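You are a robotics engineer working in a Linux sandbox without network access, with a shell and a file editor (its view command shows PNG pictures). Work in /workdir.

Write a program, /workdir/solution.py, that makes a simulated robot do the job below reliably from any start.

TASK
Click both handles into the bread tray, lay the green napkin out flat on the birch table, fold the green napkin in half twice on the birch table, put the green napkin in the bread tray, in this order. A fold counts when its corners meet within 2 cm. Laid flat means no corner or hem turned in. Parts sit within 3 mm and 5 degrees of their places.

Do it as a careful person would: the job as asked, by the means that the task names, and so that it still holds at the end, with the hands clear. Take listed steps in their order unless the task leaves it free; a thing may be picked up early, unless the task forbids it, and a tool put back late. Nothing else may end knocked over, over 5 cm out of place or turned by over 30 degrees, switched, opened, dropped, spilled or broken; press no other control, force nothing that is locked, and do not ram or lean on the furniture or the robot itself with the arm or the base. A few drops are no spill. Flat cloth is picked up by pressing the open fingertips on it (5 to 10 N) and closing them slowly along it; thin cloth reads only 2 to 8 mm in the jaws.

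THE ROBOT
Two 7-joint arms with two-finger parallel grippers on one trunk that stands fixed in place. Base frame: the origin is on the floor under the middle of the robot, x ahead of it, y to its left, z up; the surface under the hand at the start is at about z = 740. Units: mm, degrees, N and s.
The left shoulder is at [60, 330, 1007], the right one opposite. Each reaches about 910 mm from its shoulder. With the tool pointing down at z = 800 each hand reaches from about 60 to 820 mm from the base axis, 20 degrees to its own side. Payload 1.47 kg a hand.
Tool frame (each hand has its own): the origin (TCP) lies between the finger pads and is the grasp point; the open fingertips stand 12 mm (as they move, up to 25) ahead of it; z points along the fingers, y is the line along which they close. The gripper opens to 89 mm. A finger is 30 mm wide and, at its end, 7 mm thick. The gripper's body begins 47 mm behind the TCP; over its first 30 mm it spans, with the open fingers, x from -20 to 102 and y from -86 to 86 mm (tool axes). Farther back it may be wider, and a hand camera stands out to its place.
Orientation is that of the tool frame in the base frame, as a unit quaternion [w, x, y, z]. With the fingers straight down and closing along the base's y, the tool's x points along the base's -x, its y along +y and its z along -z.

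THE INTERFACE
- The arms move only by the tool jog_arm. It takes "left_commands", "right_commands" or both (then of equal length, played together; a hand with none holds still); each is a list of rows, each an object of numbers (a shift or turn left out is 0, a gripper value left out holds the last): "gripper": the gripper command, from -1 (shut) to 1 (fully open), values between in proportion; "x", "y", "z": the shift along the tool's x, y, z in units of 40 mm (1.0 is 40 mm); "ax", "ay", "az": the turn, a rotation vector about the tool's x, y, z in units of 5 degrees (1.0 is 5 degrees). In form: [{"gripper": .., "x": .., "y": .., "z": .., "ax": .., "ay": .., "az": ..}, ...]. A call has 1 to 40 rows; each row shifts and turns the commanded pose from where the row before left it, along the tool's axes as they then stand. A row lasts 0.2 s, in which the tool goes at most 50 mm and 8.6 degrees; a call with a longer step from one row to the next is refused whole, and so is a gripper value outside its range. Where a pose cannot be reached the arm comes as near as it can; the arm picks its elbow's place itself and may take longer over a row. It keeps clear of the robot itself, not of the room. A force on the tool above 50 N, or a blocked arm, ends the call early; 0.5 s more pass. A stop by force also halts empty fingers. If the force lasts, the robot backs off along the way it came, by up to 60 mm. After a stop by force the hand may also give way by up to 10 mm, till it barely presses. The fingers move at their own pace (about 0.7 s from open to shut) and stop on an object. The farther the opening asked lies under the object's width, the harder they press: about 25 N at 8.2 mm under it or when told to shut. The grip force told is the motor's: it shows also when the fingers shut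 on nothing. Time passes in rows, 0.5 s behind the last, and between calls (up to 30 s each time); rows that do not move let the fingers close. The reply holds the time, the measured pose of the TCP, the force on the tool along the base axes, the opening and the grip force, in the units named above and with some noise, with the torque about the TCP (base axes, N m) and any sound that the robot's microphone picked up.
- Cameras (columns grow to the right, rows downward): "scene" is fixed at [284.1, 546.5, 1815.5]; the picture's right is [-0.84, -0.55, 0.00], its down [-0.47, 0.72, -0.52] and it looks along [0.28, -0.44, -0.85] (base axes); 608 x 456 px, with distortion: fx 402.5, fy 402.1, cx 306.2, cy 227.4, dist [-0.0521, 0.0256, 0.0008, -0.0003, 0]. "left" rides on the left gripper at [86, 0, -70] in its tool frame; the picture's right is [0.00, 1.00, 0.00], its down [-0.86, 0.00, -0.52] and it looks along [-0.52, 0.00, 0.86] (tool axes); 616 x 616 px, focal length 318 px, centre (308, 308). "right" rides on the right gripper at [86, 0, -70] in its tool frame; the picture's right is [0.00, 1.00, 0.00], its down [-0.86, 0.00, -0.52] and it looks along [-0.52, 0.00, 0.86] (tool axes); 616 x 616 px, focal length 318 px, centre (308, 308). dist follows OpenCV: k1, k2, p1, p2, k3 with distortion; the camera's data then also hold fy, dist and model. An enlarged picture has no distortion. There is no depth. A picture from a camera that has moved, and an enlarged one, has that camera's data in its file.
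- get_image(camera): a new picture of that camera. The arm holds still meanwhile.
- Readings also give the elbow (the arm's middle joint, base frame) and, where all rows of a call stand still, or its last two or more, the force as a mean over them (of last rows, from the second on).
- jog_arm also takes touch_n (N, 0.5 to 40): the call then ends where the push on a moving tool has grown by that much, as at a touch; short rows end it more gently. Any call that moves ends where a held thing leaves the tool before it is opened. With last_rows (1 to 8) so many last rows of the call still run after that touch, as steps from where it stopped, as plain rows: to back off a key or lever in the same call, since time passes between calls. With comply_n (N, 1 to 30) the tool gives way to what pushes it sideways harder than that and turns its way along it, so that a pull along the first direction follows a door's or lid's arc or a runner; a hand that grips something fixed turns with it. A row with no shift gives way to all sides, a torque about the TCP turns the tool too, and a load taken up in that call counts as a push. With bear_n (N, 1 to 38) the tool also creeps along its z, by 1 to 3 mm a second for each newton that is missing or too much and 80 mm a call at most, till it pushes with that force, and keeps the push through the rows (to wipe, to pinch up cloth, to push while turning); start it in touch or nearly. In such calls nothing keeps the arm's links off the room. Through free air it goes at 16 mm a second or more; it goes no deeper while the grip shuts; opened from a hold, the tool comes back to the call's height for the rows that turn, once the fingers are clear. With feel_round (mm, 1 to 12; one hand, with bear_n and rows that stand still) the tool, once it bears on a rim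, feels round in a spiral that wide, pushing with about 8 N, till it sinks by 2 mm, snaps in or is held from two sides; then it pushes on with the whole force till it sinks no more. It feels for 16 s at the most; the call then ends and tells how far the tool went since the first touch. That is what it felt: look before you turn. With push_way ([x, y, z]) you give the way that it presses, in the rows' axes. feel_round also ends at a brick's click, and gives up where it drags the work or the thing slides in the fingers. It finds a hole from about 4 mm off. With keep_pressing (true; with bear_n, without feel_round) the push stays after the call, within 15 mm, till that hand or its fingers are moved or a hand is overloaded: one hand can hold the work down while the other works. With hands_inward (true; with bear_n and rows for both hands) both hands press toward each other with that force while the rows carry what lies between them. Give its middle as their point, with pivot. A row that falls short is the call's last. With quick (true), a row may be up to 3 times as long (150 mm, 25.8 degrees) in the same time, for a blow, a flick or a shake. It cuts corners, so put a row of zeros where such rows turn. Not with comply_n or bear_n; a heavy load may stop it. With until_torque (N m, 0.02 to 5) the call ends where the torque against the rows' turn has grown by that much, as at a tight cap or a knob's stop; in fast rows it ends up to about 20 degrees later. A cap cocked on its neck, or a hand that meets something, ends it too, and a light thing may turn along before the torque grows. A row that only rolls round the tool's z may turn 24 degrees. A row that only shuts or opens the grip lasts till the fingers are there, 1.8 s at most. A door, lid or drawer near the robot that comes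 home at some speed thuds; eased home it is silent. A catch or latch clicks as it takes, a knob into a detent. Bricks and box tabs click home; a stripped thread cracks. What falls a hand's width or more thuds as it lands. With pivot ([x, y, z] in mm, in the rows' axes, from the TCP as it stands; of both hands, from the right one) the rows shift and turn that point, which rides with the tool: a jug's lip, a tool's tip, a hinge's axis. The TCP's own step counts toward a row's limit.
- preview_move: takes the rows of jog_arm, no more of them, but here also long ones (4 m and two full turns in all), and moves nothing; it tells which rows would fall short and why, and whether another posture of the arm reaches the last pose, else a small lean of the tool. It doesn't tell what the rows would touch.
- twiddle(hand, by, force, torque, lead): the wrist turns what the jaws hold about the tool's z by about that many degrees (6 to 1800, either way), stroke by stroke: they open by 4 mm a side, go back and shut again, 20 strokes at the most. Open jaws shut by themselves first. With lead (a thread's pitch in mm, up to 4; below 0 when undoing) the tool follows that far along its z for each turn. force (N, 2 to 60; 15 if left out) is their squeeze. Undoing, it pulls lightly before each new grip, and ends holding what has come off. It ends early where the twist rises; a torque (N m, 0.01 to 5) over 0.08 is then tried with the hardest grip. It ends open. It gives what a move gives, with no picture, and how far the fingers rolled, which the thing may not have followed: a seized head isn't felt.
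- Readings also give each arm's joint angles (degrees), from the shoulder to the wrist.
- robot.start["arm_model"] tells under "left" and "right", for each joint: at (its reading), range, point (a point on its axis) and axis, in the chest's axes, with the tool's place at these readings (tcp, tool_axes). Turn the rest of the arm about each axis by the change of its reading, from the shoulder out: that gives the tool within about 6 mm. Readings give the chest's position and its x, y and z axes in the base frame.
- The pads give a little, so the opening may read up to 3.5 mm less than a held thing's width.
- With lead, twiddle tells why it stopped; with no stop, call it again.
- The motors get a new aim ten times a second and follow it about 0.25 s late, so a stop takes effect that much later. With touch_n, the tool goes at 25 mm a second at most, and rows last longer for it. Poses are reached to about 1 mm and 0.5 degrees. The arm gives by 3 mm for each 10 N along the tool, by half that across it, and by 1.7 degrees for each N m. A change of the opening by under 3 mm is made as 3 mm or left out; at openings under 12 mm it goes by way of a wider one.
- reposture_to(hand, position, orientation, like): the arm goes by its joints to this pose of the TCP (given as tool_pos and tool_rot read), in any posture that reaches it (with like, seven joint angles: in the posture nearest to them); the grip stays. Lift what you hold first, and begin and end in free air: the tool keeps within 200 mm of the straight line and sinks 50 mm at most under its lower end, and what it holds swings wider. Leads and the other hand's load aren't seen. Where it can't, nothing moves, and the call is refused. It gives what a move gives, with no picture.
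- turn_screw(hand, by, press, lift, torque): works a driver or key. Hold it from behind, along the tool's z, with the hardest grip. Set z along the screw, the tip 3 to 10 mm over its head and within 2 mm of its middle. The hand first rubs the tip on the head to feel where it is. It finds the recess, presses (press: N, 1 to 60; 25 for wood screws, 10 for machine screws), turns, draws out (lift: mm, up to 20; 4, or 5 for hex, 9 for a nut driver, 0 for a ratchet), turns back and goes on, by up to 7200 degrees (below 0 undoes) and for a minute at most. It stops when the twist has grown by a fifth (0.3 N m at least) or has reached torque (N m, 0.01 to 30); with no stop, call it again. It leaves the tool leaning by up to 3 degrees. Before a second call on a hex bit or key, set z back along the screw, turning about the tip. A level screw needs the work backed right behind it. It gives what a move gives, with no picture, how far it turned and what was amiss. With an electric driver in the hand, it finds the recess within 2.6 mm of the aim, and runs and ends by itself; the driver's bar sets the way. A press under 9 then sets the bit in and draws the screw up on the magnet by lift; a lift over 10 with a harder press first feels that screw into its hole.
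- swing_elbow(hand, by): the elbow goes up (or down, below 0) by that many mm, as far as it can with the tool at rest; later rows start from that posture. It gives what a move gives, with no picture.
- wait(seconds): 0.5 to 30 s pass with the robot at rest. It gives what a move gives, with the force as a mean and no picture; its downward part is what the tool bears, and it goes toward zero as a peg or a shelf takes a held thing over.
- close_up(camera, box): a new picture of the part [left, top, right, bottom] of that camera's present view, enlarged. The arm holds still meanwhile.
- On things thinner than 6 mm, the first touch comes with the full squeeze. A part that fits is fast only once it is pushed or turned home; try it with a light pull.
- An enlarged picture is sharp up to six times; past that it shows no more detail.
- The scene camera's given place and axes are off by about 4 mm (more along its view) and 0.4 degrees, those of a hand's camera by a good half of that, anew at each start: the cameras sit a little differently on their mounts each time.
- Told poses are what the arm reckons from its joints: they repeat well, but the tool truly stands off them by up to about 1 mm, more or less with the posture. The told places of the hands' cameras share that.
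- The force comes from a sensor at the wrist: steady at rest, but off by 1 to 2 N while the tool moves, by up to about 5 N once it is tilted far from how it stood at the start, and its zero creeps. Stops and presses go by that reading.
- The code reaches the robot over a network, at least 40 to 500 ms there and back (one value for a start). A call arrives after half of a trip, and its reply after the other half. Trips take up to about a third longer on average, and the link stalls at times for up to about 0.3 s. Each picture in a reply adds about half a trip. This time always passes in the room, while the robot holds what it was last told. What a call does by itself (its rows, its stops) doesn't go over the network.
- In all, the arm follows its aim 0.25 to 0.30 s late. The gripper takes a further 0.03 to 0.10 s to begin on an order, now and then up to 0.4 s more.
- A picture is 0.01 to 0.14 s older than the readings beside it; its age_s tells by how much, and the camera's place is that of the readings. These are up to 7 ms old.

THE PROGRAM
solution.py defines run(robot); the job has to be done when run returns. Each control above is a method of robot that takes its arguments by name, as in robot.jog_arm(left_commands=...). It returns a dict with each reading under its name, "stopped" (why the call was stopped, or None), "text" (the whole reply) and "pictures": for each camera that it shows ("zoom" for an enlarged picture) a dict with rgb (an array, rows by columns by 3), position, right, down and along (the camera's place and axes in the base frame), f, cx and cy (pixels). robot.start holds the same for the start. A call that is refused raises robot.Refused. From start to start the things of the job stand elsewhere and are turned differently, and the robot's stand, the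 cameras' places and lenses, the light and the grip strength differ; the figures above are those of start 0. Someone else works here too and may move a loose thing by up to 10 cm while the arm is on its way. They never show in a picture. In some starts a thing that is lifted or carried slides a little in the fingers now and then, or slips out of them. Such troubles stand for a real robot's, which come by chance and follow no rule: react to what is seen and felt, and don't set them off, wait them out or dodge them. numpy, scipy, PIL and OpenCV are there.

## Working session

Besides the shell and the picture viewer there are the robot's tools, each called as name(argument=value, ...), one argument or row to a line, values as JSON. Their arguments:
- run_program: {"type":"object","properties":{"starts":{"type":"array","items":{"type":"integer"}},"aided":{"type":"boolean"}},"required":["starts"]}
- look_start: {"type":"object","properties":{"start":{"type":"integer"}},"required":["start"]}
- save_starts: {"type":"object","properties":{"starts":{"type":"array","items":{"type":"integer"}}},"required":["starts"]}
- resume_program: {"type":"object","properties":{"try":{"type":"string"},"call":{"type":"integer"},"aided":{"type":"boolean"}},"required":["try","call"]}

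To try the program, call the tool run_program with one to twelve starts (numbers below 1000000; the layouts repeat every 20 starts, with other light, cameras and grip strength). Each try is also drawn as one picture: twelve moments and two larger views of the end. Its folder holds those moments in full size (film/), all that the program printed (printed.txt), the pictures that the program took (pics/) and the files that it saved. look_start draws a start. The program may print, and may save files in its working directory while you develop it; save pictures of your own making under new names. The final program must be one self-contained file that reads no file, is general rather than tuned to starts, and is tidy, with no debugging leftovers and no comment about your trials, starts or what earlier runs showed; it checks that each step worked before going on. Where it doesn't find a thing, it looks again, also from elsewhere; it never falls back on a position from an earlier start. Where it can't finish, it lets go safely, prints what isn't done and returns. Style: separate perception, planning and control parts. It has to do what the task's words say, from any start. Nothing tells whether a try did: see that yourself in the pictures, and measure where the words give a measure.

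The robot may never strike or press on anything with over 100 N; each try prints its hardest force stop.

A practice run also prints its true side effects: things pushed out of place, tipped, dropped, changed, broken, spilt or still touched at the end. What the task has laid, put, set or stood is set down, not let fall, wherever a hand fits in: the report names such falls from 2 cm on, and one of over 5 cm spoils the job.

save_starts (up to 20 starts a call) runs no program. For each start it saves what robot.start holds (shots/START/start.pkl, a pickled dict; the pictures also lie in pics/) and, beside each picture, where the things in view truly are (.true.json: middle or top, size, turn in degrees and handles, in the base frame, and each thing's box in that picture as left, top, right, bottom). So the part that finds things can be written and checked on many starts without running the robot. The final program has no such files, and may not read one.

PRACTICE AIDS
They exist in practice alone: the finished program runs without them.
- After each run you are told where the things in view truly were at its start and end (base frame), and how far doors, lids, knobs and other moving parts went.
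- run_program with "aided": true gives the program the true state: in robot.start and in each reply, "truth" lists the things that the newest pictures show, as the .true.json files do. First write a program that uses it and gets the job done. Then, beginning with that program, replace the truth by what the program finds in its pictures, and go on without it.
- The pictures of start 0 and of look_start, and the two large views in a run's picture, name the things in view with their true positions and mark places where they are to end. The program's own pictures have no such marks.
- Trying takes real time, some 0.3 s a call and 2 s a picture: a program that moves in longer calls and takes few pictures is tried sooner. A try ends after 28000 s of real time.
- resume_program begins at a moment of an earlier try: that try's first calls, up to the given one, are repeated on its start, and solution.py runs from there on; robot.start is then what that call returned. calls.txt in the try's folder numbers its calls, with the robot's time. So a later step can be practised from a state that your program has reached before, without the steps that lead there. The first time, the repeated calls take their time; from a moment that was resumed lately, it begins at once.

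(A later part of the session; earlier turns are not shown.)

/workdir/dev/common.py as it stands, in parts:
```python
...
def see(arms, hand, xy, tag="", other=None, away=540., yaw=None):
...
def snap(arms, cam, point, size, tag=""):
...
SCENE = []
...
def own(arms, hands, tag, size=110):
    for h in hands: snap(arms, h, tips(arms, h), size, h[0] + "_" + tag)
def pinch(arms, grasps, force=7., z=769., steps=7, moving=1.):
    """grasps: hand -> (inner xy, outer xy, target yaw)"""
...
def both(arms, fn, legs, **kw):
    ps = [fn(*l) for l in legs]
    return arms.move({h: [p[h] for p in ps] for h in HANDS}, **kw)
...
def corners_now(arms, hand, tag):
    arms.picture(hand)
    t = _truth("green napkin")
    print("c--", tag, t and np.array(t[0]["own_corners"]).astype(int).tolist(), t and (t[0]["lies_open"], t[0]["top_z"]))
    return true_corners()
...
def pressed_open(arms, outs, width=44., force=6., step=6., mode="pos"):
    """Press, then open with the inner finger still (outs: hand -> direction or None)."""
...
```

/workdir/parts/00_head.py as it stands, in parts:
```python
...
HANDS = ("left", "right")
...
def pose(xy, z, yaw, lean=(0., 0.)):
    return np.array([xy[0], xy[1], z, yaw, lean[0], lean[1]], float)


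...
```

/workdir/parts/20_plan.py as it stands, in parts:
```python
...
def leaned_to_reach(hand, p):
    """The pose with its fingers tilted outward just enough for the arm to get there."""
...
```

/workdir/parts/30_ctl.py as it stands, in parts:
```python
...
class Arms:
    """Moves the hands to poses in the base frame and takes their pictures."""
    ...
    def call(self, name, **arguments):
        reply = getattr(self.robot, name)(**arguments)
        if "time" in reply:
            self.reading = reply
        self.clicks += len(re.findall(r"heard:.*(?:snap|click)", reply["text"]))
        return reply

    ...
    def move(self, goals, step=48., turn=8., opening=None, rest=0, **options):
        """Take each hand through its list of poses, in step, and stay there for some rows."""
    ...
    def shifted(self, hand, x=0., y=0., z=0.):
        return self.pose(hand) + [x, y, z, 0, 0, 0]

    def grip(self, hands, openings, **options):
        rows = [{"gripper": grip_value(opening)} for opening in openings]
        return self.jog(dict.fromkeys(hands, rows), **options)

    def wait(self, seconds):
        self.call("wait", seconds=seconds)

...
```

```bash
cd /workdir; cat dev/common.py dev/e5.py dev/shim.py dev/mk.sh dev/show.sh dev/lib.py
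```

```text
PARK = {"right": pose([380, -330], 1020, 190), "left": pose([380, 380], 1020, 170)}
def see(arms, hand, xy, tag="", other=None, away=540., yaw=None):
    goals = {hand: viewing_pose(hand, xy, away, yaw)}
    goals.update(other or {})
    arms.move(goals, opening={hand: FULL_OPENING})
    pic = arms.picture(hand)
    mask = cloth_mask(pic)
    pic = arms.close_up(hand, np.argwhere(mask)[:, ::-1])
    c = Cloth(pic, cloth_mask(pic))
    note_cloth(c, tag)
    return c
_snaps = [0]
def snap(arms, cam, point, size, tag=""):
    if cam == "scene":
        d = SCENE[0]; W, H = 608, 456
    else:
        R = arms.axes(cam); W = H = 616
        d = dict(position=np.array(arms.reading[cam + "_tool_pos"]) + R @ CAMERA_IN_TOOL, right=R[:, 1], down=R @ [-.856, 0, -.517], along=R @ [-.517, 0, .856], f=318., cx=308., cy=308.)
    loc = np.array([d["right"], d["down"], d["along"]]) @ (np.asarray(point[:3], float) - d["position"])
    u = np.array([d["cx"], d["cy"]]) + d["f"] * loc[:2] / loc[2]
    s = int(np.clip(d["f"] * size / loc[2], 40, H))
    l, t = int(np.clip(u[0] - s / 2, 0, W - s)), int(np.clip(u[1] - s / 2, 0, H - s))
    im = arms.call("close_up", camera=cam, box=[l, t, l + s, t + s])["pictures"]["zoom"]["rgb"]
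    _snaps[0] += 1
    im = (255 * (np.asarray(im) / 255.) ** .7).astype(np.uint8)
    if d["down"][2] > .5: im = im[::-1, ::-1]
    cv2.imwrite("s%02d_%s.png" % (_snaps[0], tag), im[..., ::-1])
SCENE = []
def tips(arms, hand):
    return np.array(arms.reading[hand + "_tool_pos"]) + arms.axes(hand)[:, 2] * 20
def own(arms, hands, tag, size=110):
    for h in hands: snap(arms, h, tips(arms, h), size, h[0] + "_" + tag)
def pinch(arms, grasps, force=7., z=769., steps=7, moving=1.):
    """grasps: hand -> (inner xy, outer xy, target yaw)"""
    mid = {h: (a + b) / 2 for h, (a, b, _) in grasps.items()}
    yaws = {h: nearest_turn(heading(b - a) + 90, t, 180) for h, (a, b, t) in grasps.items()}
    width = {h: distance(a, b) for h, (a, b, _) in grasps.items()}
    arms.move({h: [pose(mid[h], max(arms.pose(h)[2] - 150, min(arms.pose(h)[2], 860)), yaws[h]), pose(mid[h], 790, yaws[h])] for h in grasps}, opening=width)
    arms.move({h: pose(mid[h], z, yaws[h]) for h in grasps}, step=12)
    for h in grasps: assert distance(arms.pose(h)[:2], mid[h]) < 6
    rows = {}
    for h, (a, b, _) in grasps.items():
        s = np.sign(arms.axes(h)[:2, 1] @ (a - b)) * moving
        ws = np.linspace(width[h], 0, steps + 1)
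        rows[h] = [{}] * 6 + [{"gripper": grip_value(w), "y": float(s * width[h] / 2 / steps / 40), "z": float((touch_z(v) - touch_z(w)) / 40)} for v, w in zip(ws[:-1], ws[1:])] + [{}]
    arms.jog(rows, bear_n=force)
    return [h for h in grasps if arms.gap(h) < .8]
def nearest_corner(c, xy):
    return min(c.corners, key=lambda k: distance(k.tip, xy))
def both(arms, fn, legs, **kw):
    ps = [fn(*l) for l in legs]
    return arms.move({h: [p[h] for p in ps] for h in HANDS}, **kw)
def grasp_at(tip, hem, inn, kind):
    """hem: along the held hem into the cloth; inn: along the side hem"""
    if kind == "along": return tip + 46 * hem + 2 * inn, tip + 5 * hem + 2 * inn
    if kind == "across": return tip + 46 * inn + 2 * hem, tip + 5 * inn + 2 * hem
    if kind == "diag": d = unit(hem + inn); return tip + 36 * d, tip + 5 * d
def unpinch(arms, outs, width=44., force=4., steps=6):
    """outs: hand -> direction in which the moving finger goes"""
    rows = {}
    for h, out in outs.items():
        s = np.sign(arms.axes(h)[:2, 1] @ out)
        rows[h] = [{}] * 4 + [{"gripper": grip_value(w), "y": float(s * width / 2 / steps / 40)} for w in np.linspace(0, width, steps + 1)[1:]] + [{}]
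    arms.jog(rows, bear_n=force)
def true_corners():
    return np.array(_truth("green napkin")[0]["own_corners"])
def side_pose(point, az, away=220.):
    return pose(np.asarray(point[:2]) - away * direction(az), 815, az, 45 * direction(az))
def corners_now(arms, hand, tag):
    arms.picture(hand)
    t = _truth("green napkin")
    print("c--", tag, t and np.array(t[0]["own_corners"]).astype(int).tolist(), t and (t[0]["lies_open"], t[0]["top_z"]))
    return true_corners()
def touch_z(w):
    return float(np.interp(w, [5, 20, 40, 60, 75, 89], [764.1, 764.7, 763.6, 760.6, 756.6, 751.8]))
def wide_pinch(arms, hand, inner, outer, target, layers=2, moving=0., force=8., floor=0.):
    mid = (inner + outer) / 2; w = distance(inner, outer); yaw = nearest_turn(heading(outer - inner) + 90, target, 180)
    z = touch_z(w) + 1.5 * layers + floor
    arms.move({hand: [pose(mid, 880, yaw), pose(mid, z + 20, yaw)]}, opening=w)
    arms.move({hand: pose(mid, z + 2, yaw)}, step=12)
    s = np.sign(arms.axes(hand)[:2, 1] @ (inner - outer)) * moving
    ws = np.linspace(w, 0, int(w / 6) + 1)
    rows = [{}] * 6 + [{"gripper": grip_value(b), "y": float(s * (a - b) / 2 / 40), "z": float((touch_z(a) - touch_z(b)) / 40)} for a, b in zip(ws[:-1], ws[1:])] + [{}]
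    arms.jog({hand: rows}, bear_n=force)
    return yaw
def wide_unpinch(arms, hand, w, out=None, layers=2, press=1.):
    s = 0 if out is None else np.sign(arms.axes(hand)[:2, 1] @ out)
    p = arms.pose(hand); p[2] = touch_z(8) + 1.5 * layers - press
    arms.move({hand: p}, step=8)
    ws = np.linspace(4, w, int(w / 6) + 1)
    rows = [{"gripper": grip_value(b), "y": float(s * (b - a) / 2 / 40), "z": float((touch_z(a) - touch_z(b)) / 40)} for a, b in zip(ws[:-1], ws[1:])] + [{}]
    arms.jog({hand: rows})
def pressed_open(arms, outs, width=44., force=6., step=6., mode="pos"):
    """Press, then open with the inner finger still (outs: hand -> direction or None)."""
    hands = list(outs)
    arms.jog({h: [{}] * 7 for h in hands}, bear_n=force, keep_pressing=True)
    ws = np.linspace(6, width, int(width / step) + 1)
    rows = {}
    for h, out in outs.items():
        s = 0 if out is None else np.sign(arms.axes(h)[:2, 1] @ out)
        sink = force * .3 if mode == "pos" else 0
        rows[h] = [{"gripper": grip_value(b), "y": float(s * (b - a) / 2 / 40), "z": float((touch_z(a) - touch_z(b)) / 40)} for a, b in zip(ws[:-1], ws[1:])] + [{}] * 2
    if mode == "pos": arms.jog(rows)
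    else: arms.jog(rows, bear_n=force)
PARK = {"right": pose([380, -330], 1020, 190), "left": pose([380, 380], 1020, 170)}
Y0 = 70.
def see(arms, hand, xy, tag="", other=None):
    goals = {hand: viewing_pose(hand, xy, 500.)}
    goals.update(other or {})
    arms.move(goals)
    pic = arms.picture(hand)
    mask = cloth_mask(pic)
    pic = arms.close_up(hand, np.argwhere(mask)[:, ::-1])
    c = Cloth(pic, cloth_mask(pic))
    note_cloth(c, tag)
    return c

def pinch(arms, grasps, width=32.):
    """grasps: hand -> (xy, yaw)"""
    arms.move({h: [pose(xy, max(arms.pose(h)[2] - 150, 860), yaw), pose(xy, 830, yaw), pose(xy, 790, yaw)] for h, (xy, yaw) in grasps.items()}, opening=width)
    arms.move({h: pose(xy, 771, yaw) for h, (xy, yaw) in grasps.items()}, step=12)
    arms.jog({h: [{}] * 3 for h in grasps}, bear_n=7, keep_pressing=True)
    arms.grip(grasps, list(np.linspace(width, 0, 6)[1:]) + [0], bear_n=7)
    for _ in range(3):
        if all(arms.reading[h + "_gripper_force"] > 17 for h in grasps): break
        arms.grip(grasps, [0])
    return all(arms.gap(h) > .8 for h in grasps)

def corner_grasp(hand, k, target):
    return k.tip + 19 * k.inward, nearest_turn(heading(k.inward) + 90, target, 180)

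def trail_out(arms, yaw):
    L = lambda p: leaned_to_reach("left", p)
    here = arms.pose("left")
    arms.move({"left": [L(pose(here, max(here[2], 900), here[3])), L(pose([430, 60], 1245, yaw)), L(pose([430, -110], 1245, yaw))]})
    arms.wait(.5)
    arms.move({"left": [L(pose([430, -30], 1215, yaw)), L(pose([430, 170], 1020, yaw)), pose([430, 340], 860, yaw), pose([430, 400], 850, yaw)]}, step=36)

def spread(arms):
    a, b = arms.pose("left"), arms.pose("right")
    d = distance(a[:2], b[:2]); turn = nearest_turn(90 - heading(a[:2] - b[:2]), 0)
    at = lambda x, z, d: {h: leaned_to_reach(h, pose([x, Y0 + s * d / 2], z, p[3] + turn)) for h, s, p in (("left", 1, a), ("right", -1, b))}
    up = at(400, 1140, d - 15)
    arms.move({h: [leaned_to_reach(h, pose(p, 900, p[3])), up[h]] for h, p in (("left", a), ("right", b))}, step=40)
    arms.move(at(400, 1140, 480), step=5, touch_n=2.5)
    d = distance(arms.pose("left")[:2], arms.pose("right")[:2])
    print("stretched to", d)
    d -= 8
    arms.move(at(250, 1130, d), step=30)
    arms.wait(.5)
    legs = [at(310, 1090, d), at(610, 800, d), at(660, 770, d)]
    arms.move({h: [l[h] for l in legs] for h in HANDS}, step=36)
    arms.grip(HANDS, [40])
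    arms.move({h: arms.shifted(h, z=110) for h in HANDS})

def best_pair(c):
    best = None
    for i, p in enumerate(c.corners):
        for q in c.corners:
            if p is q: continue
            path = (q.index - p.index) % len(c.outline)
            d = distance(p.tip, q.tip)
            if not (200 < d < NAPKIN + 15 and path < NAPKIN + 40): continue
            if angle_between(p.ahead, q.tip - p.tip) > 35 or angle_between(q.back, p.tip - q.tip) > 35: continue
            l, r = (p, q) if p.tip[1] > q.tip[1] else (q, p)
            if abs(heading(l.tip - r.tip) - 90) > 55: continue
            if wrist_distance("left", pose(l.tip, 765, 180)) > REACH or wrist_distance("right", pose(r.tip, 765, 180)) > REACH: continue
            s = min(p.clean, q.clean) + .3 * max(p.clean, q.clean) + (.2 if c.middle[0] > p.tip[0] else 0)
            if min(p.clean, q.clean) > .25 and (best is None or s > best[0]): best = (s, l, r)
    return best

def run(robot):
    arms = Arms(robot)
    c = see(arms, "left", [520, 270], "start", {"right": PARK["right"]})
    spreads = 0
    for it in range(6):
        if arms.reading["time"] > 170: break
        pair = best_pair(c)
        if pair:
            _, l, r = pair
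            print("pair", l.tip, r.tip, l.clean, r.clean)
            turn = 90 - heading(l.tip - r.tip)
            ok = pinch(arms, {"left": corner_grasp("left", l, 170 - turn), "right": corner_grasp("right", r, 190 - turn)})
            spread(arms)
            c = see(arms, "left", [490, Y0], "spread", {"right": PARK["right"]})
            if c.area > .95 * NAPKIN ** 2: break
            continue
        k = max(c.corners, key=lambda k: k.clean + distance(k.tip, c.middle) / 500)
        print("single", k.tip, k.clean)
        if not pinch(arms, {"left": corner_grasp("left", k, 170)}):
            arms.move({"left": arms.shifted("left", z=100)}, opening=40)
            c = see(arms, "left", c.middle, "missed"); continue
        for j, yaw in enumerate((180, 270, 90)):
            trail_out(arms, yaw)
            held = arms.pose("left")[:2]
            c = see(arms, "right", [430, 130], "wedge")
            far = max(distance(k.tip, held) for k in c.corners)
            side = [k for k in c.corners if 240 < distance(k.tip, held) < 345]
            print("far", far, [(round(distance(k.tip, held)), round(k.clean, 2)) for k in c.corners])
            if far < 345: side = []; break
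            if side and max(k.clean for k in side) > .5: break
            if j < 2: arms.move({"right": PARK["right"]})
        if not side:
            arms.move({"left": pose([430, 340], 790, yaw), "right": PARK["right"]})
            arms.grip(["left"], [40])
            arms.move({"left": arms.shifted("left", z=100)})
            c = see(arms, "left", [430, 170], "short"); continue
        k = max(side, key=lambda k: k.clean + abs(k.tip[0] - 430) / 400)
        print("second", k.tip, k.clean)
        pinch(arms, {"right": corner_grasp("right", k, 190)})
        spread(arms)
        c = see(arms, "left", [490, Y0], "spread", {"right": PARK["right"]})
        if c.area > .95 * NAPKIN ** 2: break


# ---- development shim
import sys, time, pickle, traceback
class _Dbg:
    n = 0
    truth = None
    arms = None
def _truth(name):
    return [t for t in (_Dbg.truth or []) if t["name"] == name]
_call = Arms.call
def _logged(self, name, **a):
    _Dbg.arms = self
    _Dbg.calls = getattr(_Dbg, "calls", 0) + 1
    r = _call(self, name, **a)
    if r.get("truth") is not None: _Dbg.truth = r["truth"]
    if name not in ("get_image", "close_up", "preview_move"):
        extra = [l for l in r["text"].split("\n") if not l.startswith(("left_", "right_", "chest", "time", "left joints", "right joints"))]
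        hs = [h for h in HANDS if h + "_commands" in a or a.get("hand") == h] or HANDS
        print("    #%d t=%.1f %s %s" % (_Dbg.calls, r["time"], name, {k: v for k, v in a.items() if "commands" not in k} or ""),
              *["| %s %s F%s g%.1f/%.0f" % (h[0], np.round(self.pose(h), 1).tolist(), np.round(self.force(h), 1).tolist(), self.gap(h), r[h + "_gripper_force"]) for h in hs], *extra)
    return r
Arms.call = _logged
def draw_cloth(c, name, truth=None, marks=()):
    S = .8; half = 250
    g = np.arange(-half, half, S); m = c.middle
    X, Y = np.meshgrid(m[0] - g, m[1] - g, indexing="ij")
    uv = c.picture.pixels(np.dstack([X, Y, np.full_like(X, c.level)])).astype(np.float32)
    im = cv2.remap((255 * (c.picture.rgb / 255.) ** .7).astype(np.uint8), uv[..., 0], uv[..., 1], cv2.INTER_CUBIC)
    px = lambda q: (int((m[1] - q[1] + half) / S), int((m[0] - q[0] + half) / S))
    for k in c.corners:
        cv2.circle(im, px(k.tip), 3, (0, 0, 255), -1)
        cv2.putText(im, "%.2f" % k.clean, px(k.tip - 22 * k.inward + [-4, 20]), 0, .55, (0, 0, 200), 2)
    if truth:
        for k, q in enumerate(truth["own_corners"]):
            u = px(c.picture.on_level(c.picture.pixels(q), c.level))
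            cv2.circle(im, u, 9, (255, 0, 0), 2)
        cv2.putText(im, "open %.2f" % truth["lies_open"], (5, im.shape[0] - 10), 0, .7, (255, 0, 0), 2)
    cv2.putText(im, "%.2f (%d,%d)" % (c.area / NAPKIN ** 2, *m), (250, im.shape[0] - 10), 0, .7, (0, 0, 255), 2)
    for q in marks: cv2.drawMarker(im, px(q), (255, 255, 0), 0, 14, 2)
    cv2.imwrite(name, im[..., ::-1])
_pinit = Picture.__init__
def _pkeep(self, data):
    _pinit(self, data); self.data = data
Picture.__init__ = _pkeep
def note_cloth(c, tag=""):
    _Dbg.n += 1
    t = (_truth("green napkin") or [None])[0]
    name = "c%02d" % _Dbg.n
    pickle.dump((c.picture.data, t, c.level), open(name + ".pkl", "wb"))
    draw_cloth(c, name + ".png", t)
    print(name, tag, "area %.2f" % (c.area / NAPKIN ** 2), "true", t and np.array(t["own_corners"]).astype(int).tolist(), t and t["lies_open"])
_run = run
def run(robot):
    out = sys.stdout
    sys.stdout = open("log.txt", "w", buffering=1)
    _Dbg.truth = robot.start.get("truth")
    t0 = time.time()
    try:
        _run(robot)
    except Exception:
        print(traceback.format_exc()); print(traceback.format_exc()[-400:], file=out)
    finally:
        sys.stdout.close(); sys.stdout = out
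        print("real %d s;" % (time.time() - t0), *[l for l in open("log.txt").read().split("\n") if l.startswith("!")])
#!/bin/bash
cd /workdir; cat parts/00_head.py parts/1*.py parts/2*.py parts/3*.py "$@" dev/shim.py > solution.py; python3 -c "import ast;ast.parse(open('solution.py').read())"; date
#!/bin/bash
# show.sh RUNDIR cols size : raw cloth close-ups and snapshots in time order
cd /workdir; python3 - "$@" <<'PY'
import sys,glob,os,pickle,numpy as np
from PIL import Image
sys.path.insert(0,'dev'); from mont import mont
d=sys.argv[1]; skip=int(sys.argv[4]) if len(sys.argv)>4 else 0
fs=sorted(glob.glob(d+'/[sc][0-9]*.png'),key=os.path.getmtime)[skip:]
mont(fs,'tmp/m.png',int(sys.argv[2]),int(sys.argv[3]))
PY
import glob, json, sys, pickle, os
src = "".join(open(f).read() for f in sorted(glob.glob("/workdir/parts/[0-3]*.py")))
exec(src)
from PIL import Image
def load(f):
    d = json.load(open(f[:-4] + ".json")); d["rgb"] = np.array(Image.open(f).convert("RGB")); return Picture(d)
def pics(run):
    return sorted(x for x in glob.glob(f"/workdir/runs/{run}/pics/*.png") if "/000_" not in x)
def grid(ims, cols, size=480, out="/workdir/tmp/m.png"):
    rows = (len(ims) + cols - 1) // cols
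    W = np.zeros((rows * size, cols * size, 3), np.uint8)
    for i, im in enumerate(ims):
        if im.ndim == 2: im = np.dstack([im] * 3)
        W[i // cols * size:(i // cols + 1) * size, i % cols * size:(i % cols + 1) * size] = cv2.resize(im, (size, size), interpolation=cv2.INTER_AREA)
    Image.fromarray(W).save(out)
def overlay(z, view, h, pad=25):
    uv = z.pixels(h.points(h.shape[:, :3])); lo, hi = uv.min(0) - pad, uv.max(0) + pad
    c = (lo + hi) / 2; s = (hi - lo).max(); k = 900 / s; o = c - s / 2
    im = cv2.warpAffine(z.rgb, np.array([[k, 0, -o[0] * k], [0, k, -o[1] * k]]), (900, 900), flags=cv2.INTER_CUBIC)
    m = np.zeros((900, 900), np.uint8)
    P = h.points(h.shape[:, :3]); dist = (P - z.position) @ z.axes[2]
    for q, r, d in zip(uv, h.shape[:, 3], dist): cv2.circle(m, tuple(((q - o) * k).astype(int).tolist()), int(r * z.focal / d * k), 255, -1)
    im[cv2.morphologyEx(m, cv2.MORPH_GRADIENT, np.ones((2, 2))) > 0] = (0, 255, 255)
    for q, e in zip(z.pixels(z.position + view.rays * 100), view.clearance(h)):
        cv2.circle(im, tuple(((q - o) * k).astype(int).tolist()), 2, (255, 0, 0) if e > .3 else (0, 0, 255) if e < -.3 else (0, 255, 0), -1)
    return im
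```

```bash
cd /workdir; cat dev/e7.py dev/e9.py dev/e11.py dev/e13.py dev/t6.py; ls runs | tail -40; head -c 2500 shots/4/pics/*scene*.true.json
```

```text
def run(robot):
    arms = Arms(robot)
    SCENE.append(arms.call("get_image", camera="scene")["pictures"]["scene"])
    c = see(arms, "left", [490, 90], "begin", {"right": PARK["right"]})
    l, r = nearest_corner(c, c.middle + [-170, 170]), nearest_corner(c, c.middle + [-170, -170])
    hem = unit(l.tip - r.tip); inn = -left_of(hem)
    g = {"left": (*grasp_at(l.tip, -hem, inn, "along"), 180.), "right": (*grasp_at(r.tip, hem, inn, "along"), 180.)}
    assert not pinch(arms, g)
    d = distance(arms.pose("left")[:2], arms.pose("right")[:2])
    at = lambda x, z: {h: leaned_to_reach(h, pose([x, 80 + s * d / 2], z, 180)) for h, s in (("left", 1), ("right", -1))}
    both(arms, at, [(420, 850), (560, 1150)], step=36)
    arms.wait(1)
    snap(arms, "scene", [580, 80, 830], 400, "hang")
    both(arms, at, [(720, 1130), (690, 1075), (390, 800), (300, 772)], step=30)
    snap(arms, "scene", [470, 80, 740], 500, "down")
    arms.move(at(298, 768), step=10)
    unpinch(arms, {"left": [0, 1], "right": [0, -1]})
    own(arms, HANDS, "open")
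    arms.move({h: arms.shifted(h, z=110) for h in HANDS})
    c = see(arms, "left", [470, 80], "relaid", {"right": PARK["right"]})
    if c.area < .93 * NAPKIN ** 2: return
    k = [nearest_corner(c, c.middle + o).tip for o in ([-170, 170], [170, 170], [170, -170], [-170, -170])]
    a, b = (k[0] + k[1]) / 2, (k[2] + k[3]) / 2
    u = unit(a - b); v = -left_of(u)
    a, b = a - 16 * u, b + 16 * u
    assert not pinch(arms, {"left": (a - 22 * v, a + 22 * v, 270.), "right": (b - 22 * v, b + 22 * v, 90.)}, moving=0)
    own(arms, HANDS, "ridge")
    d = distance(a, b)
    x0 = (a[0] + b[0]) / 2
    at = lambda x, z: {h: pose([x, 80 + s * d / 2], z, y) for h, s, y in (("left", 1, 270), ("right", -1, 90))}
    both(arms, at, [(x0, 850), (x0, 945)], step=20)
    snap(arms, "scene", [x0, 80, 830], 500, "hang")
    both(arms, at, [(x0 + 30, 925), (x0 + 160, 800), (x0 + 200, 772)], step=20)
    own(arms, HANDS, "down")
    arms.grip(HANDS, [20, 40, 60])
    arms.move({h: arms.shifted(h, z=110) for h in HANDS})
    c = see(arms, "left", [x0 + 100, 80], "fold1", {"right": PARK["right"]})
def run(robot):
    arms = Arms(robot)
    SCENE.append(arms.call("get_image", camera="scene")["pictures"]["scene"])
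    C = true_corners()[:, :2]
    l, r = C[2], C[1]
    hem = unit(l - r); inn = -left_of(hem)
    arms.move({"left": pose([330, 230], 950, 10), "right": pose([330, -70], 950, 350)})
    g = {"left": (*grasp_at(l, -hem, inn, "along"), 0.), "right": (*grasp_at(r, hem, inn, "along"), 360.)}
    assert not pinch(arms, g)
    d = distance(arms.pose("left")[:2], arms.pose("right")[:2]) + 4
    Y = 40
    at = lambda x, z: {h: leaned_to_reach(h, pose([x, Y + s * d / 2], z, y)) for h, s, y in (("left", 1, 0), ("right", -1, 360))}
    both(arms, at, [(350, 850), (450, 1140), (260, 1135)], step=36)
    arms.wait(.5)
    both(arms, at, [(330, 1100), (620, 850), (670, 820)], step=30)
    snap(arms, "scene", [470, Y, 740], 520, "out")
    corners_now(arms, "left", "out")
    both(arms, at, [(640, 870), (560, 910), (450, 880)], step=25)
    C = corners_now(arms, "left", "over")
    own(arms, HANDS, "over", 300)
    x = (C[0, 0] + C[3, 0] - 28) / 2 + 2
    both(arms, at, [(x + 25, 800), (x, 775)], step=15)
    own(arms, HANDS, "down", 160)
    arms.move(at(x, 769), step=10)
    unpinch(arms, {"left": [0, 1], "right": [0, -1]})
    own(arms, HANDS, "open", 160)
    arms.move({h: arms.shifted(h, z=110) for h in HANDS})
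    c = see(arms, "left", [x + 90, Y], "fold1", {"right": PARK["right"]}, away=450)
def run(robot):
    arms = Arms(robot)
    SCENE.append(arms.call("get_image", camera="scene")["pictures"]["scene"])
    arms.move({"left": pose([570, 30], 950, 180), "right": pose([400, -220], 950, 360)})
    E = -134
    g = {"left": (np.array([573., E + 48]), np.array([573., E + 5]), 180.), "right": (np.array([418., E + 48]), np.array([418., E + 5]), 360.)}
    assert not pinch(arms, g, z=770.5)
    own(arms, HANDS, "pinched", 200)
    d = 157; X = 450
    at = lambda y, z: {h: leaned_to_reach(h, pose([X + s * d / 2, y], z, w)) for h, s, w in (("left", 1, 180), ("right", -1, 360))}
    both(arms, at, [(-70, 850), (-20, 1100), (-150, 1105)], step=36)
    arms.wait(.5)
    snap(arms, "scene", [X, -150, 930], 520, "hang")
    both(arms, at, [(-90, 1075), (140, 850), (190, 820)], step=30)
    snap(arms, "scene", [X, 50, 740], 520, "out")
    both(arms, at, [(160, 870), (80, 900), (20, 880)], step=25)
    C = corners_now(arms, "right", "over")
    own(arms, HANDS, "over", 400)
    y = (C[2, 1] + C[3, 1]) / 2 + 44
    both(arms, at, [(y + 25, 800), (y, 778)], step=15)
    own(arms, HANDS, "down", 200)
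    arms.move(at(y, 772), step=10)
    unpinch(arms, {"left": [0, -1], "right": [0, -1]})
    own(arms, HANDS, "open", 200)
    arms.move({h: arms.shifted(h, z=110) for h in HANDS})
    arms.move({"left": pose([450, 350], 1000, 170)})
    c = see(arms, "right", [X, y + 45], "fold2", away=350)
def run(robot):
    arms = Arms(robot)
    SCENE.append(arms.call("get_image", camera="scene")["pictures"]["scene"])
    arms.move({"left": pose([570, 130], 950, 180), "right": pose([400, -120], 950, 360)})
    Y, w, x0 = 35, 56, 408
    g = {"left": (np.array([x0 + 163, Y + w / 2]), np.array([x0 + 163, Y - w / 2]), 180.), "right": (np.array([x0 + 10, Y + w / 2]), np.array([x0 + 10, Y - w / 2]), 360.)}
    assert not pinch(arms, g, z=767., moving=0, force=8, steps=9)
    own(arms, HANDS, "pinched", 110)
    arms.move({h: arms.shifted(h, z=45) for h in HANDS}, step=15)
    own(arms, HANDS, "lifted", 200)
    corners_now(arms, "right", "pinched")
    d = 155; X = x0 + 86
    at = lambda y, z: {h: leaned_to_reach(h, pose([X + s * d / 2, y], z, w)) for h, s, w in (("left", 1, 180), ("right", -1, 360))}
    both(arms, at, [(Y, 850), (Y, 945), (Y - 100, 945)], step=25)
    arms.wait(.5)
    corners_now(arms, "right", "hang")
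    snap(arms, "scene", [X, Y - 100, 850], 330, "hang")
    both(arms, at, [(Y - 60, 920), (Y + 70, 800), (Y + 120, 774)], step=20)

    arms.grip(HANDS, [15, 30])
    own(arms, HANDS, "open", 200)
    arms.move({h: arms.shifted(h, z=110) for h in HANDS})
    arms.move({"left": pose([450, 350], 1000, 170)})
    c = see(arms, "right", [X, Y + 45], "fold2", away=350, yaw=300)
    e = c.outline[:, 1].max()
    print("edge", e)
    g = {"left": (np.array([x0 + 163, e - 30.]), np.array([x0 + 163, e + 8]), 180.), "right": (np.array([x0 + 10, e - 30.]), np.array([x0 + 10, e + 8]), 360.)}
    arms.move(at(e, 900))
    assert not pinch(arms, g, z=773., moving=0, force=6, steps=6)

    both(arms, at, [(e - 20, 850), (Y, 955), (Y - 100, 955)], step=25)
    arms.wait(.5)
    corners_now(arms, "right", "hang")
    both(arms, at, [(Y - 60, 925), (Y + 70, 800), (Y + 120, 774)], step=20)
    arms.grip(HANDS, [15, 30])
    arms.move({h: arms.shifted(h, z=110) for h in HANDS})
    arms.move({"left": pose([450, 350], 1000, 170)})
    c = see(arms, "right", [X, Y + 45], "carried", away=350, yaw=300)
exec(open('dev/lib.py').read())
np.set_printoptions(precision=2,suppress=True,linewidth=200)
def spheres(bend,r,collar,thick,rc,tip,rp,ch):
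    S=[]
    for side in (-1,1):
        leg=side*40
        S+=[(side*b,0,0,r) for b in np.linspace(0,40-bend,20)]
        S+=[(leg-side*bend*(1-math.sin(a)),0,bend*(1-math.cos(a)),r) for a in np.linspace(0,math.pi/2,16)]
        S+=[(leg,0,p,r) for p in np.linspace(bend,collar-3,18)]
        S+=[(leg,0,p,rp) for p in np.linspace(collar,tip-ch-3,12)]
        for a in np.linspace(0,2*math.pi,36,endpoint=False):
            S+=[(leg+(R-.6)*math.cos(a),(R-.6)*math.sin(a),p,.6) for R,p in ((rc,collar-.6),(rc,collar-thick+.6),(rc,collar-thick/2),(rp,tip-ch-.4),(rp,tip-ch-1.5),(rp-ch*.6,tip-.6))]
    return np.array(S)
f=pics('021_start12'); print([os.path.basename(x) for x in f])
V=[]
for x in f:
    if '09' in os.path.basename(x)[:2]:
        p=load(x); P=[q for q in brass_patches(p) if q.sum()>300]
        P.sort(key=lambda q:distance(p.on_level(np.argwhere(q)[:,::-1],745).mean(0),[440,-90])); V.append(BrassView(p,P[:1]))
h=loose_handle(V); print(h.bar,h.miss)
q0=np.array([12,4,41,2.6,6.2,61,4,1.])
def mk(x): return Handle(h.bar+x[:3],h.axes@Rotation.from_rotvec(x[3:6],degrees=True).as_matrix(),spheres(*x[6:14]))
res=least_squares(lambda x:np.r_[np.concatenate([v.clearance(mk(x)) for v in V]),.1*(x[6:]-q0)],np.r_[np.zeros(6),q0],loss='soft_l1',f_scale=.3)
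print(res.x)
ims=[overlay(v.picture,v,mk(res.x),8) for v in V]
z=load([x for x in pics('021_start10') if 'zoom' in x][0]); A=tool_axes(pose([0,0],0,184)); 
g=Handle(z.position-A@CAMERA_IN_TOOL,A,WHOLE_HANDLE); v=view_near(z,g); hh=fit_handle([v],g,(12,5,8),(10,8,.6)); ims.append(overlay(z,v,hh))
grid(ims,3,660)
008_start5
008_start6
008_start7
008_start8
008_start9
009_start4
010_start4
011_start4
012_start4
013_start4
014_start4
015_start4
016_start4
017_start4
018_start4
019_start4
020_start0
020_start1
020_start10
020_start11
020_start2
020_start3
020_start4
020_start5
020_start6
020_start7
020_start8
020_start9
021_start0
021_start1
021_start10
021_start12
021_start13
021_start14
021_start15
021_start16
021_start2
021_start3
021_start7
021_start9
{"time_s": 0.0, "things": [{"name": "bread tray", "centre": [387.0, -450.0, 756.0], "size": [272.0, 256.0, 32.0], "yaw": -91.0, "tilt": 0, "foot_top_z": [740.0, 772.0], "box": [198, 119, 292, 179]}, {"name": "brass handle", "centre": [566.0, -495.0, 779.0], "size": [12.0, 92.0, 65.0], "yaw": -180.0, "tilt": 0, "foot_top_z": [746.0, 811.0], "box": [187, 138, 199, 159]}, {"name": "brass handle", "centre": [566.0, -375.0, 779.0], "size": [12.0, 92.0, 65.0], "yaw": -180.0, "tilt": 0, "foot_top_z": [746.0, 811.0], "box": [198, 154, 212, 175]}, {"name": "green napkin", "centre": [505.0, 253.0, 759.0], "corners": [[420.0, 303.0, 756.0], [436.0, 169.0, 746.0], [655.0, 212.0, 741.0], [582.0, 334.0, 751.0]], "top_z": 796.0, "own_corners": [[422.0, 191.0, 741.0], [448.0, 275.0, 740.0], [449.0, 277.0, 776.0], [655.0, 212.0, 741.0]], "lies_open": 0.26, "box": [262, 256, 362, 329]}, {"name": "birch table", "top": [596.0, -380.0, 740.0], "size": [1600.0, 780.0], "yaw": -90.0}, {"name": "bread tray", "top": [387.0, -450.0, 748.0], "size": [242.0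, 240.0], "yaw": -91.0}, {"name": "handle block", "centre": [566.0, -435.0, 753.0], "size": [230.0, 60.0, 26.0], "yaw": -90.0, "tilt": 0, "foot_top_z": [740.0, 766.0], "box": [181, 143, 222, 186]}]}
```

```bash
cd /workdir; ls runs/016_start4 runs/019_start4; for r in 014 016 017 018 019; do echo == $r; grep -E "^c(--|[0-9])" runs/${r}_start4/log.txt | cut -c1-230; done; cat dev/e10.py dev/e12.py; ls runs/016_start4/pics | tail -5
```

```text
runs/016_start4:
c01.pkl
c01.png
calls.txt
film
film.png
log.txt
pics
printed.txt
s01_l_pinched.png
s02_r_pinched.png
s03_hang.png
s04_out.png
s05_l_over.png
s06_r_over.png
s07_l_down.png
s08_r_down.png
s09_l_open.png
s10_r_open.png
solution.py

runs/019_start4:
c01.pkl
c01.png
c02.pkl
c02.png
calls.txt
film
film.png
log.txt
pics
printed.txt
s01_l_pinched.png
s02_r_pinched.png
s03_l_lifted.png
s04_r_lifted.png
s05_hang.png
s06_l_open.png
s07_r_open.png
solution.py
== 014
c-- out [[411, -141, 741], [668, -92, 783], [667, 177, 785], [427, 190, 757]] (0.8, 810.0)
c-- over [[412, -140, 741], [450, -95, 842], [448, 174, 842], [428, 189, 757]] (0.48, 868.0)
c01 fold1 area 0.51 true [[412, -145, 742], [409, -128, 747], [404, 205, 747], [409, 211, 748]] 0.52
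== 016
c-- over [[365, 11, 841], [364, 20, 866], [368, -82, 741], [380, -94, 741]] (0.26, 880.0)
c01 fold2 area 0.26 true [[375, -46, 741], [363, -63, 744], [367, -76, 741], [377, -91, 741]] 0.25
== 017
c-- before [[412, -145, 742], [409, -128, 747], [404, 205, 747], [409, 211, 748]] (0.52, 754.0)
c-- pinched [[406, -123, 743], [403, -106, 747], [411, 193, 748], [414, 199, 749]] (0.45, 758.0)
c-- moved [ 22.  22. -12. -12.]
c-- before [[415, -126, 741], [410, -109, 746], [409, 197, 746], [412, 203, 747]] (0.46, 759.0)
c-- pinched [[414, -123, 742], [413, -103, 748], [409, 197, 746], [412, 203, 747]] (0.46, 759.0)
c-- moved [3. 6. 0. 0.]
c-- before [[420, -135, 742], [414, -113, 746], [409, 198, 747], [412, 204, 748]] (0.47, 757.0)
c-- pinched [[419, -135, 742], [413, -112, 746], [416, 194, 749], [419, 201, 751]] (0.45, 774.0)
c-- moved [ 0.  1. -4. -3.]
c-- before [[419, -135, 742], [414, -114, 746], [412, 199, 746], [419, 210, 750]] (0.47, 758.0)
c-- pinched [[412, -119, 742], [408, -97, 746], [413, 187, 747], [419, 198, 750]] (0.44, 761.0)
c-- moved [ 16.  17. -12. -12.]
c-- end [[418, -120, 742], [414, -100, 746], [423, 200, 746], [429, 211, 749]] (0.45, 764.0)
== 018
c-- pinched [[416, -134, 742], [412, -116, 747], [414, 199, 748], [418, 205, 750]] (0.47, 756.0)
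c-- hang [[452, -20, 741], [416, -66, 755], [408, -51, 754], [516, 30, 755]] (0.13, 930.0)
c01 fold2 area 0.28 true [[449, -4, 741], [416, -6, 747], [402, 2, 741], [517, 53, 740]] 0.27
c-- hang [[479, -29, 743], [420, -73, 768], [408, -67, 761], [546, 4, 754]] (0.11, 938.0)
c02 carried area 0.30 true [[475, -12, 741], [419, -2, 749], [411, -7, 741], [549, 41, 740]] 0.3
== 019
c-- pinched [[423, -116, 742], [419, -99, 747], [414, 183, 748], [418, 189, 749]] (0.42, 801.0)
c-- hang [[483, -57, 742], [418, -80, 778], [420, -54, 757], [457, -22, 741]] (0.09, 939.0)
c01 fold2 area 0.30 true [[523, -46, 742], [419, 14, 748], [419, -1, 741], [467, -22, 741]] 0.29
c-- hang [[510, -58, 741], [414, -76, 784], [418, -61, 747], [481, -15, 742]] (0.09, 940.0)
c02 carried area 0.31 true [[549, -50, 741], [420, 11, 751], [428, -15, 741], [494, -7, 741]] 0.3
def run(robot):
    arms = Arms(robot)
    SCENE.append(arms.call("get_image", camera="scene")["pictures"]["scene"])
    arms.move({"left": pose([300, 420], 1050, 170)})
    h = "right"
    X = 495
    yaw = wide_pinch(arms, h, np.array([X, -132 + 62.]), np.array([X, -132 + 6.]), 180, moving=1)
    own(arms, [h], "pinched", 260)
    at = lambda y, z: leaned_to_reach(h, pose([450, y], z, yaw))
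    arms.move({h: [at(-70, 850), at(-20, 1110), at(-170, 1105)]}, step=36)
    arms.wait(.5)
    snap(arms, "scene", [450, -170, 930], 520, "hang")
    arms.move({h: [at(-100, 1070), at(150, 850), at(200, 820)]}, step=30)
    snap(arms, "scene", [450, 50, 740], 520, "out")
    arms.move({h: [at(170, 870), at(90, 900), at(20, 880)]}, step=25)
    C = corners_now(arms, h, "over")
    y = (C[2, 1] + C[3, 1]) / 2 + 62
    arms.move({h: [at(y + 25, 800), at(y, 778)]}, step=15)
    own(arms, [h], "down", 300)
    wide_unpinch(arms, h, 58, [0, -1], layers=4)
    own(arms, [h], "open", 300)
    arms.move({h: arms.shifted(h, z=110)})
    c = see(arms, h, [450, y + 30], "fold2", away=350)
    m = c.middle
    yaw = wide_pinch(arms, h, m + [42, 0], m - [42, 0], 270, layers=4)
    own(arms, [h], "pinched", 260)
    arms.move({h: [pose(m, 800, yaw), pose(m, 900, yaw), pose(m + [0, -100], 900, yaw)]}, step=25)
    snap(arms, "scene", [*(m + [0, -100]), 860], 330, "carry")
    own(arms, [h], "carry", 260)
    arms.move({h: pose(m + [0, -100], 780, yaw)}, step=15)
    wide_unpinch(arms, h, 84, None, layers=4)
    own(arms, [h], "open", 300)
    arms.move({h: arms.shifted(h, z=110)})
    c = see(arms, h, m + [0, -100], "carried", away=350)
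def run(robot):
    arms = Arms(robot)
    arms.move({"left": pose([570, 130], 950, 180), "right": pose([400, -120], 950, 360)})
    for Y, w, F, mode in ((35, 44, 7, "pos"), (-35, 30, 7, "bear"), (105, 30, 10, "pos"), (35, 44, 10, "bear")):
        C = corners_now(arms, "right", "before")
        x0 = C[:, 0].mean()
        g = {"left": (np.array([x0 + 161, Y + w / 2]), np.array([x0 + 161, Y - w / 2]), 180.), "right": (np.array([x0 + 12, Y + w / 2]), np.array([x0 + 12, Y - w / 2]), 360.)}
        pinch(arms, g, z=770., moving=0, force=F, steps=int(w / 5))
        D = corners_now(arms, "right", "pinched")
        print("c-- moved", (D - C)[:, 1])
        own(arms, HANDS, "pinched", 130)
        arms.move({h: arms.shifted(h, z=40) for h in HANDS}, step=15)
        arms.move({h: pose(arms.pose(h), 770, arms.pose(h)[3]) for h in HANDS}, step=15)
        pressed_open(arms, dict.fromkeys(HANDS), w + 6, mode=mode)
        arms.move({h: arms.shifted(h, z=40) for h in HANDS})
        own(arms, HANDS, "open", 130)
    corners_now(arms, "right", "end")
128_zoom.png
132_right.json
132_right.png
134_zoom.json
134_zoom.png
```

```bash
cd /workdir; tail -32 runs/016_start4/calls.txt | cut -c1-110; grep "#" runs/016_start4/log.txt | tail -12 | cut -c1-260; cat runs/016_start4/printed.txt | head
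```

```text
69 138.1 s jog_arm
70 143.6 s jog_arm
71 143.8 s get_image
72 144.3 s close_up
73 144.8 s get_image
74 150.3 s jog_arm
75 152.5 s jog_arm
76 153.8 s jog_arm
77 157.5 s jog_arm
78 157.9 s close_up
79 158.3 s close_up
80 162.3 s jog_arm
81 163.6 s wait
82 163.9 s close_up
83 168.5 s jog_arm
84 168.8 s close_up
85 171.8 s jog_arm
86 172.0 s get_image
87 172.4 s close_up
88 172.9 s close_up
89 175.7 s jog_arm
90 176.0 s close_up
91 176.4 s close_up
92 177.6 s jog_arm
93 180.7 s jog_arm
94 180.9 s close_up
95 181.4 s close_up
96 183.0 s jog_arm
97 185.8 s jog_arm
98 190.3 s jog_arm
99 190.5 s get_image
100 191.1 s close_up
    #4 t=153.8 jog_arm  | l [572.6, -107.5, 771.5, 180.1, 0.2, -0.1] F[0.0, 0.0, 0.0] g42.9/0 | r [418.6, -108.3, 770.5, 360.2, 0.1, 0.3] F[0.2, -0.5, 0.5] g44.4/0
    #5 t=157.5 jog_arm {'bear_n': 7.0} | l [573.4, -89.6, 767.5, 180.0, 0.3, -0.3] F[-1.1, -2.1, 7.1] g7.5/12 | r [420.3, -86.0, 766.6, 360.0, 0.7, 0.3] F[0.5, -2.1, 6.5] g2.9/8
    #8 t=162.3 jog_arm  | l [528.3, -149.6, 1098.6, 180.0, 9.2, -9.8] F[-4.0, 0.3, 0.4] g2.0/28 | r [372.9, -150.7, 1101.7, 360.0, -0.6, 0.0] F[4.0, -0.3, -0.1] g2.9/8
    #9 t=163.6 wait {'seconds': 0.5} | l [528.4, -149.4, 1098.1, 180.1, 9.2, -9.8] F[-3.5, 0.2, 0.2] g2.0/28 | r [373.3, -151.0, 1101.8, 360.0, -0.7, -0.1] F[3.1, -0.4, -0.0] g2.9/7
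    #11 t=168.5 jog_arm  | l [531.1, 191.4, 820.0, 179.8, 0.1, -0.0] F[-1.5, 0.0, 0.3] g2.0/28 | r [373.0, 190.2, 820.5, 359.7, 0.1, -0.1] F[1.9, -0.4, 0.2] g2.9/8
    #13 t=171.8 jog_arm  | l [529.2, 20.3, 879.3, 179.9, 0.1, 0.2] F[-1.7, 0.2, 0.1] g2.0/28 | r [371.3, 20.7, 878.9, 360.3, 0.1, 0.1] F[1.7, -0.3, 0.1] g2.9/8
    #17 t=175.7 jog_arm  | l [529.1, -44.7, 780.1, 180.3, -0.0, 0.2] F[-1.4, 0.6, 2.0] g2.0/28 | r [371.4, -43.7, 779.0, 359.8, 0.1, -0.1] F[1.3, -0.5, 1.1] g2.9/8
    #20 t=177.6 jog_arm  | l [528.8, -45.0, 776.2, 179.7, 0.2, -0.6] F[-2.1, 1.4, 8.5] g2.0/28 | r [371.6, -44.5, 771.2, 360.3, -0.3, 0.2] F[1.9, -0.5, 1.1] g2.9/8
    #21 t=180.7 jog_arm {'bear_n': 4.0} | l [528.1, -66.5, 772.2, 179.8, -0.1, -0.3] F[0.2, -0.2, 0.5] g43.5/0 | r [371.5, -65.7, 770.6, 360.3, -0.2, 0.3] F[0.1, -0.1, 0.4] g44.1/0
    #24 t=183.0 jog_arm  | l [527.7, -65.4, 881.6, 179.8, -0.2, -0.3] F[-0.2, 0.0, -0.6] g43.5/0 | r [371.9, -66.1, 880.3, 360.3, -0.1, 0.5] F[0.0, -0.4, 0.7] g44.1/0
    #25 t=185.8 jog_arm  | l [448.4, 349.7, 1000.0, 170.0, 0.2, -0.2] F[-0.3, -0.2, -0.2] g43.5/0
    #26 t=190.3 jog_arm  | r [399.4, -40.8, 1000.6, 219.9, 11.5, 9.8] F[0.3, -0.4, 0.7] g88.7/0
real 144 s;
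```

```bash
cd /workdir; dev/show.sh runs/016_start4 4 420 2
```

```text
(no output)
```

View /workdir/tmp/m.png

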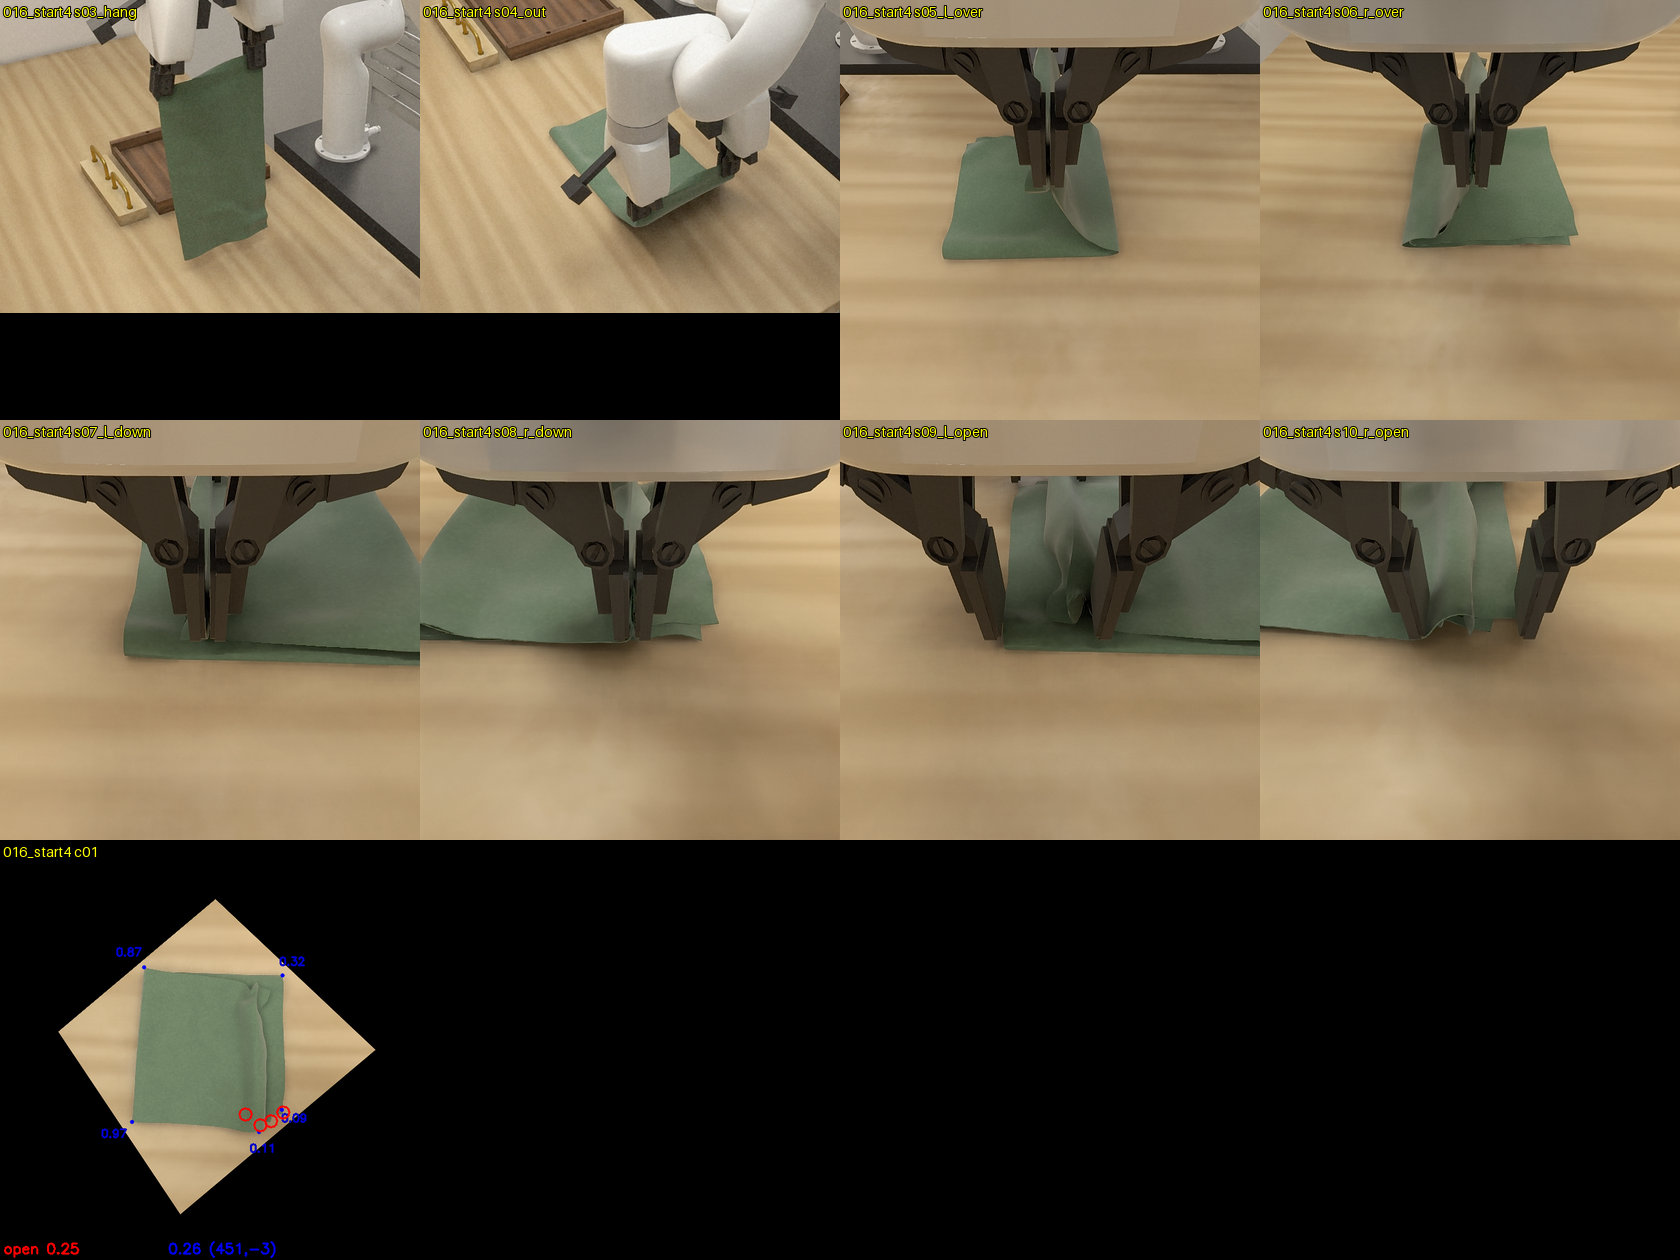

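```bash
cd /workdir; cat > dev/e14.py <<'EOF'
def run(robot):
    arms = Arms(robot)
    SCENE.append(arms.call("get_image", camera="scene")["pictures"]["scene"])
    arms.move({h: arms.shifted(h, z=-4) for h in HANDS}, step=10)
    pressed_open(arms, {"left": [0, -1], "right": [0, -1]}, width=52, force=7)
    own(arms, HANDS, "open", 130)
    arms.move({h: arms.shifted(h, z=60) for h in HANDS})
    C = corners_now(arms, "right", "released")
    own(arms, HANDS, "up", 200)
    E = C[:, 1].max(); x0 = C[:, 0].max()
    g = {"left": (np.array([x0 + 155, E + 46]), np.array([x0 + 155, E + 3]), 180.), "right": (np.array([x0 + 4, E + 46]), np.array([x0 + 4, E + 3]), 360.)}
    pinch(arms, g, z=773., force=9)
    arms.grip(HANDS, [0, 0])
    own(arms, HANDS, "pinched", 110)
    d = 149; X = x0 + 80
    at = lambda y, z: {h: leaned_to_reach(h, pose([X + s * d / 2, y], z, w)) for h, s, w in (("left", 1, 180), ("right", -1, 360))}
    both(arms, at, [(E + 70, 830), (E + 160, 945), (E + 190, 945)], step=25)
    arms.wait(.5)
    corners_now(arms, "right", "hang")
    snap(arms, "scene", [X, E + 190, 850], 330, "hang")
    both(arms, at, [(E + 170, 915), (E + 70, 800), (E + 30, 778)], step=20)
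    corners_now(arms, "right", "down")
    pressed_open(arms, {"left": [0, -1], "right": [0, -1]}, width=52, force=7)
    own(arms, HANDS, "open", 130)
    arms.move({h: arms.shifted(h, z=110) for h in HANDS})
    arms.move({"left": pose([450, 350], 1000, 170)})
    c = see(arms, "right", [X, E + 70], "carried", away=350, yaw=300)
EOF
dev/mk.sh dev/common.py dev/e14.py
```

```text
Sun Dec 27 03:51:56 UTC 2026
```

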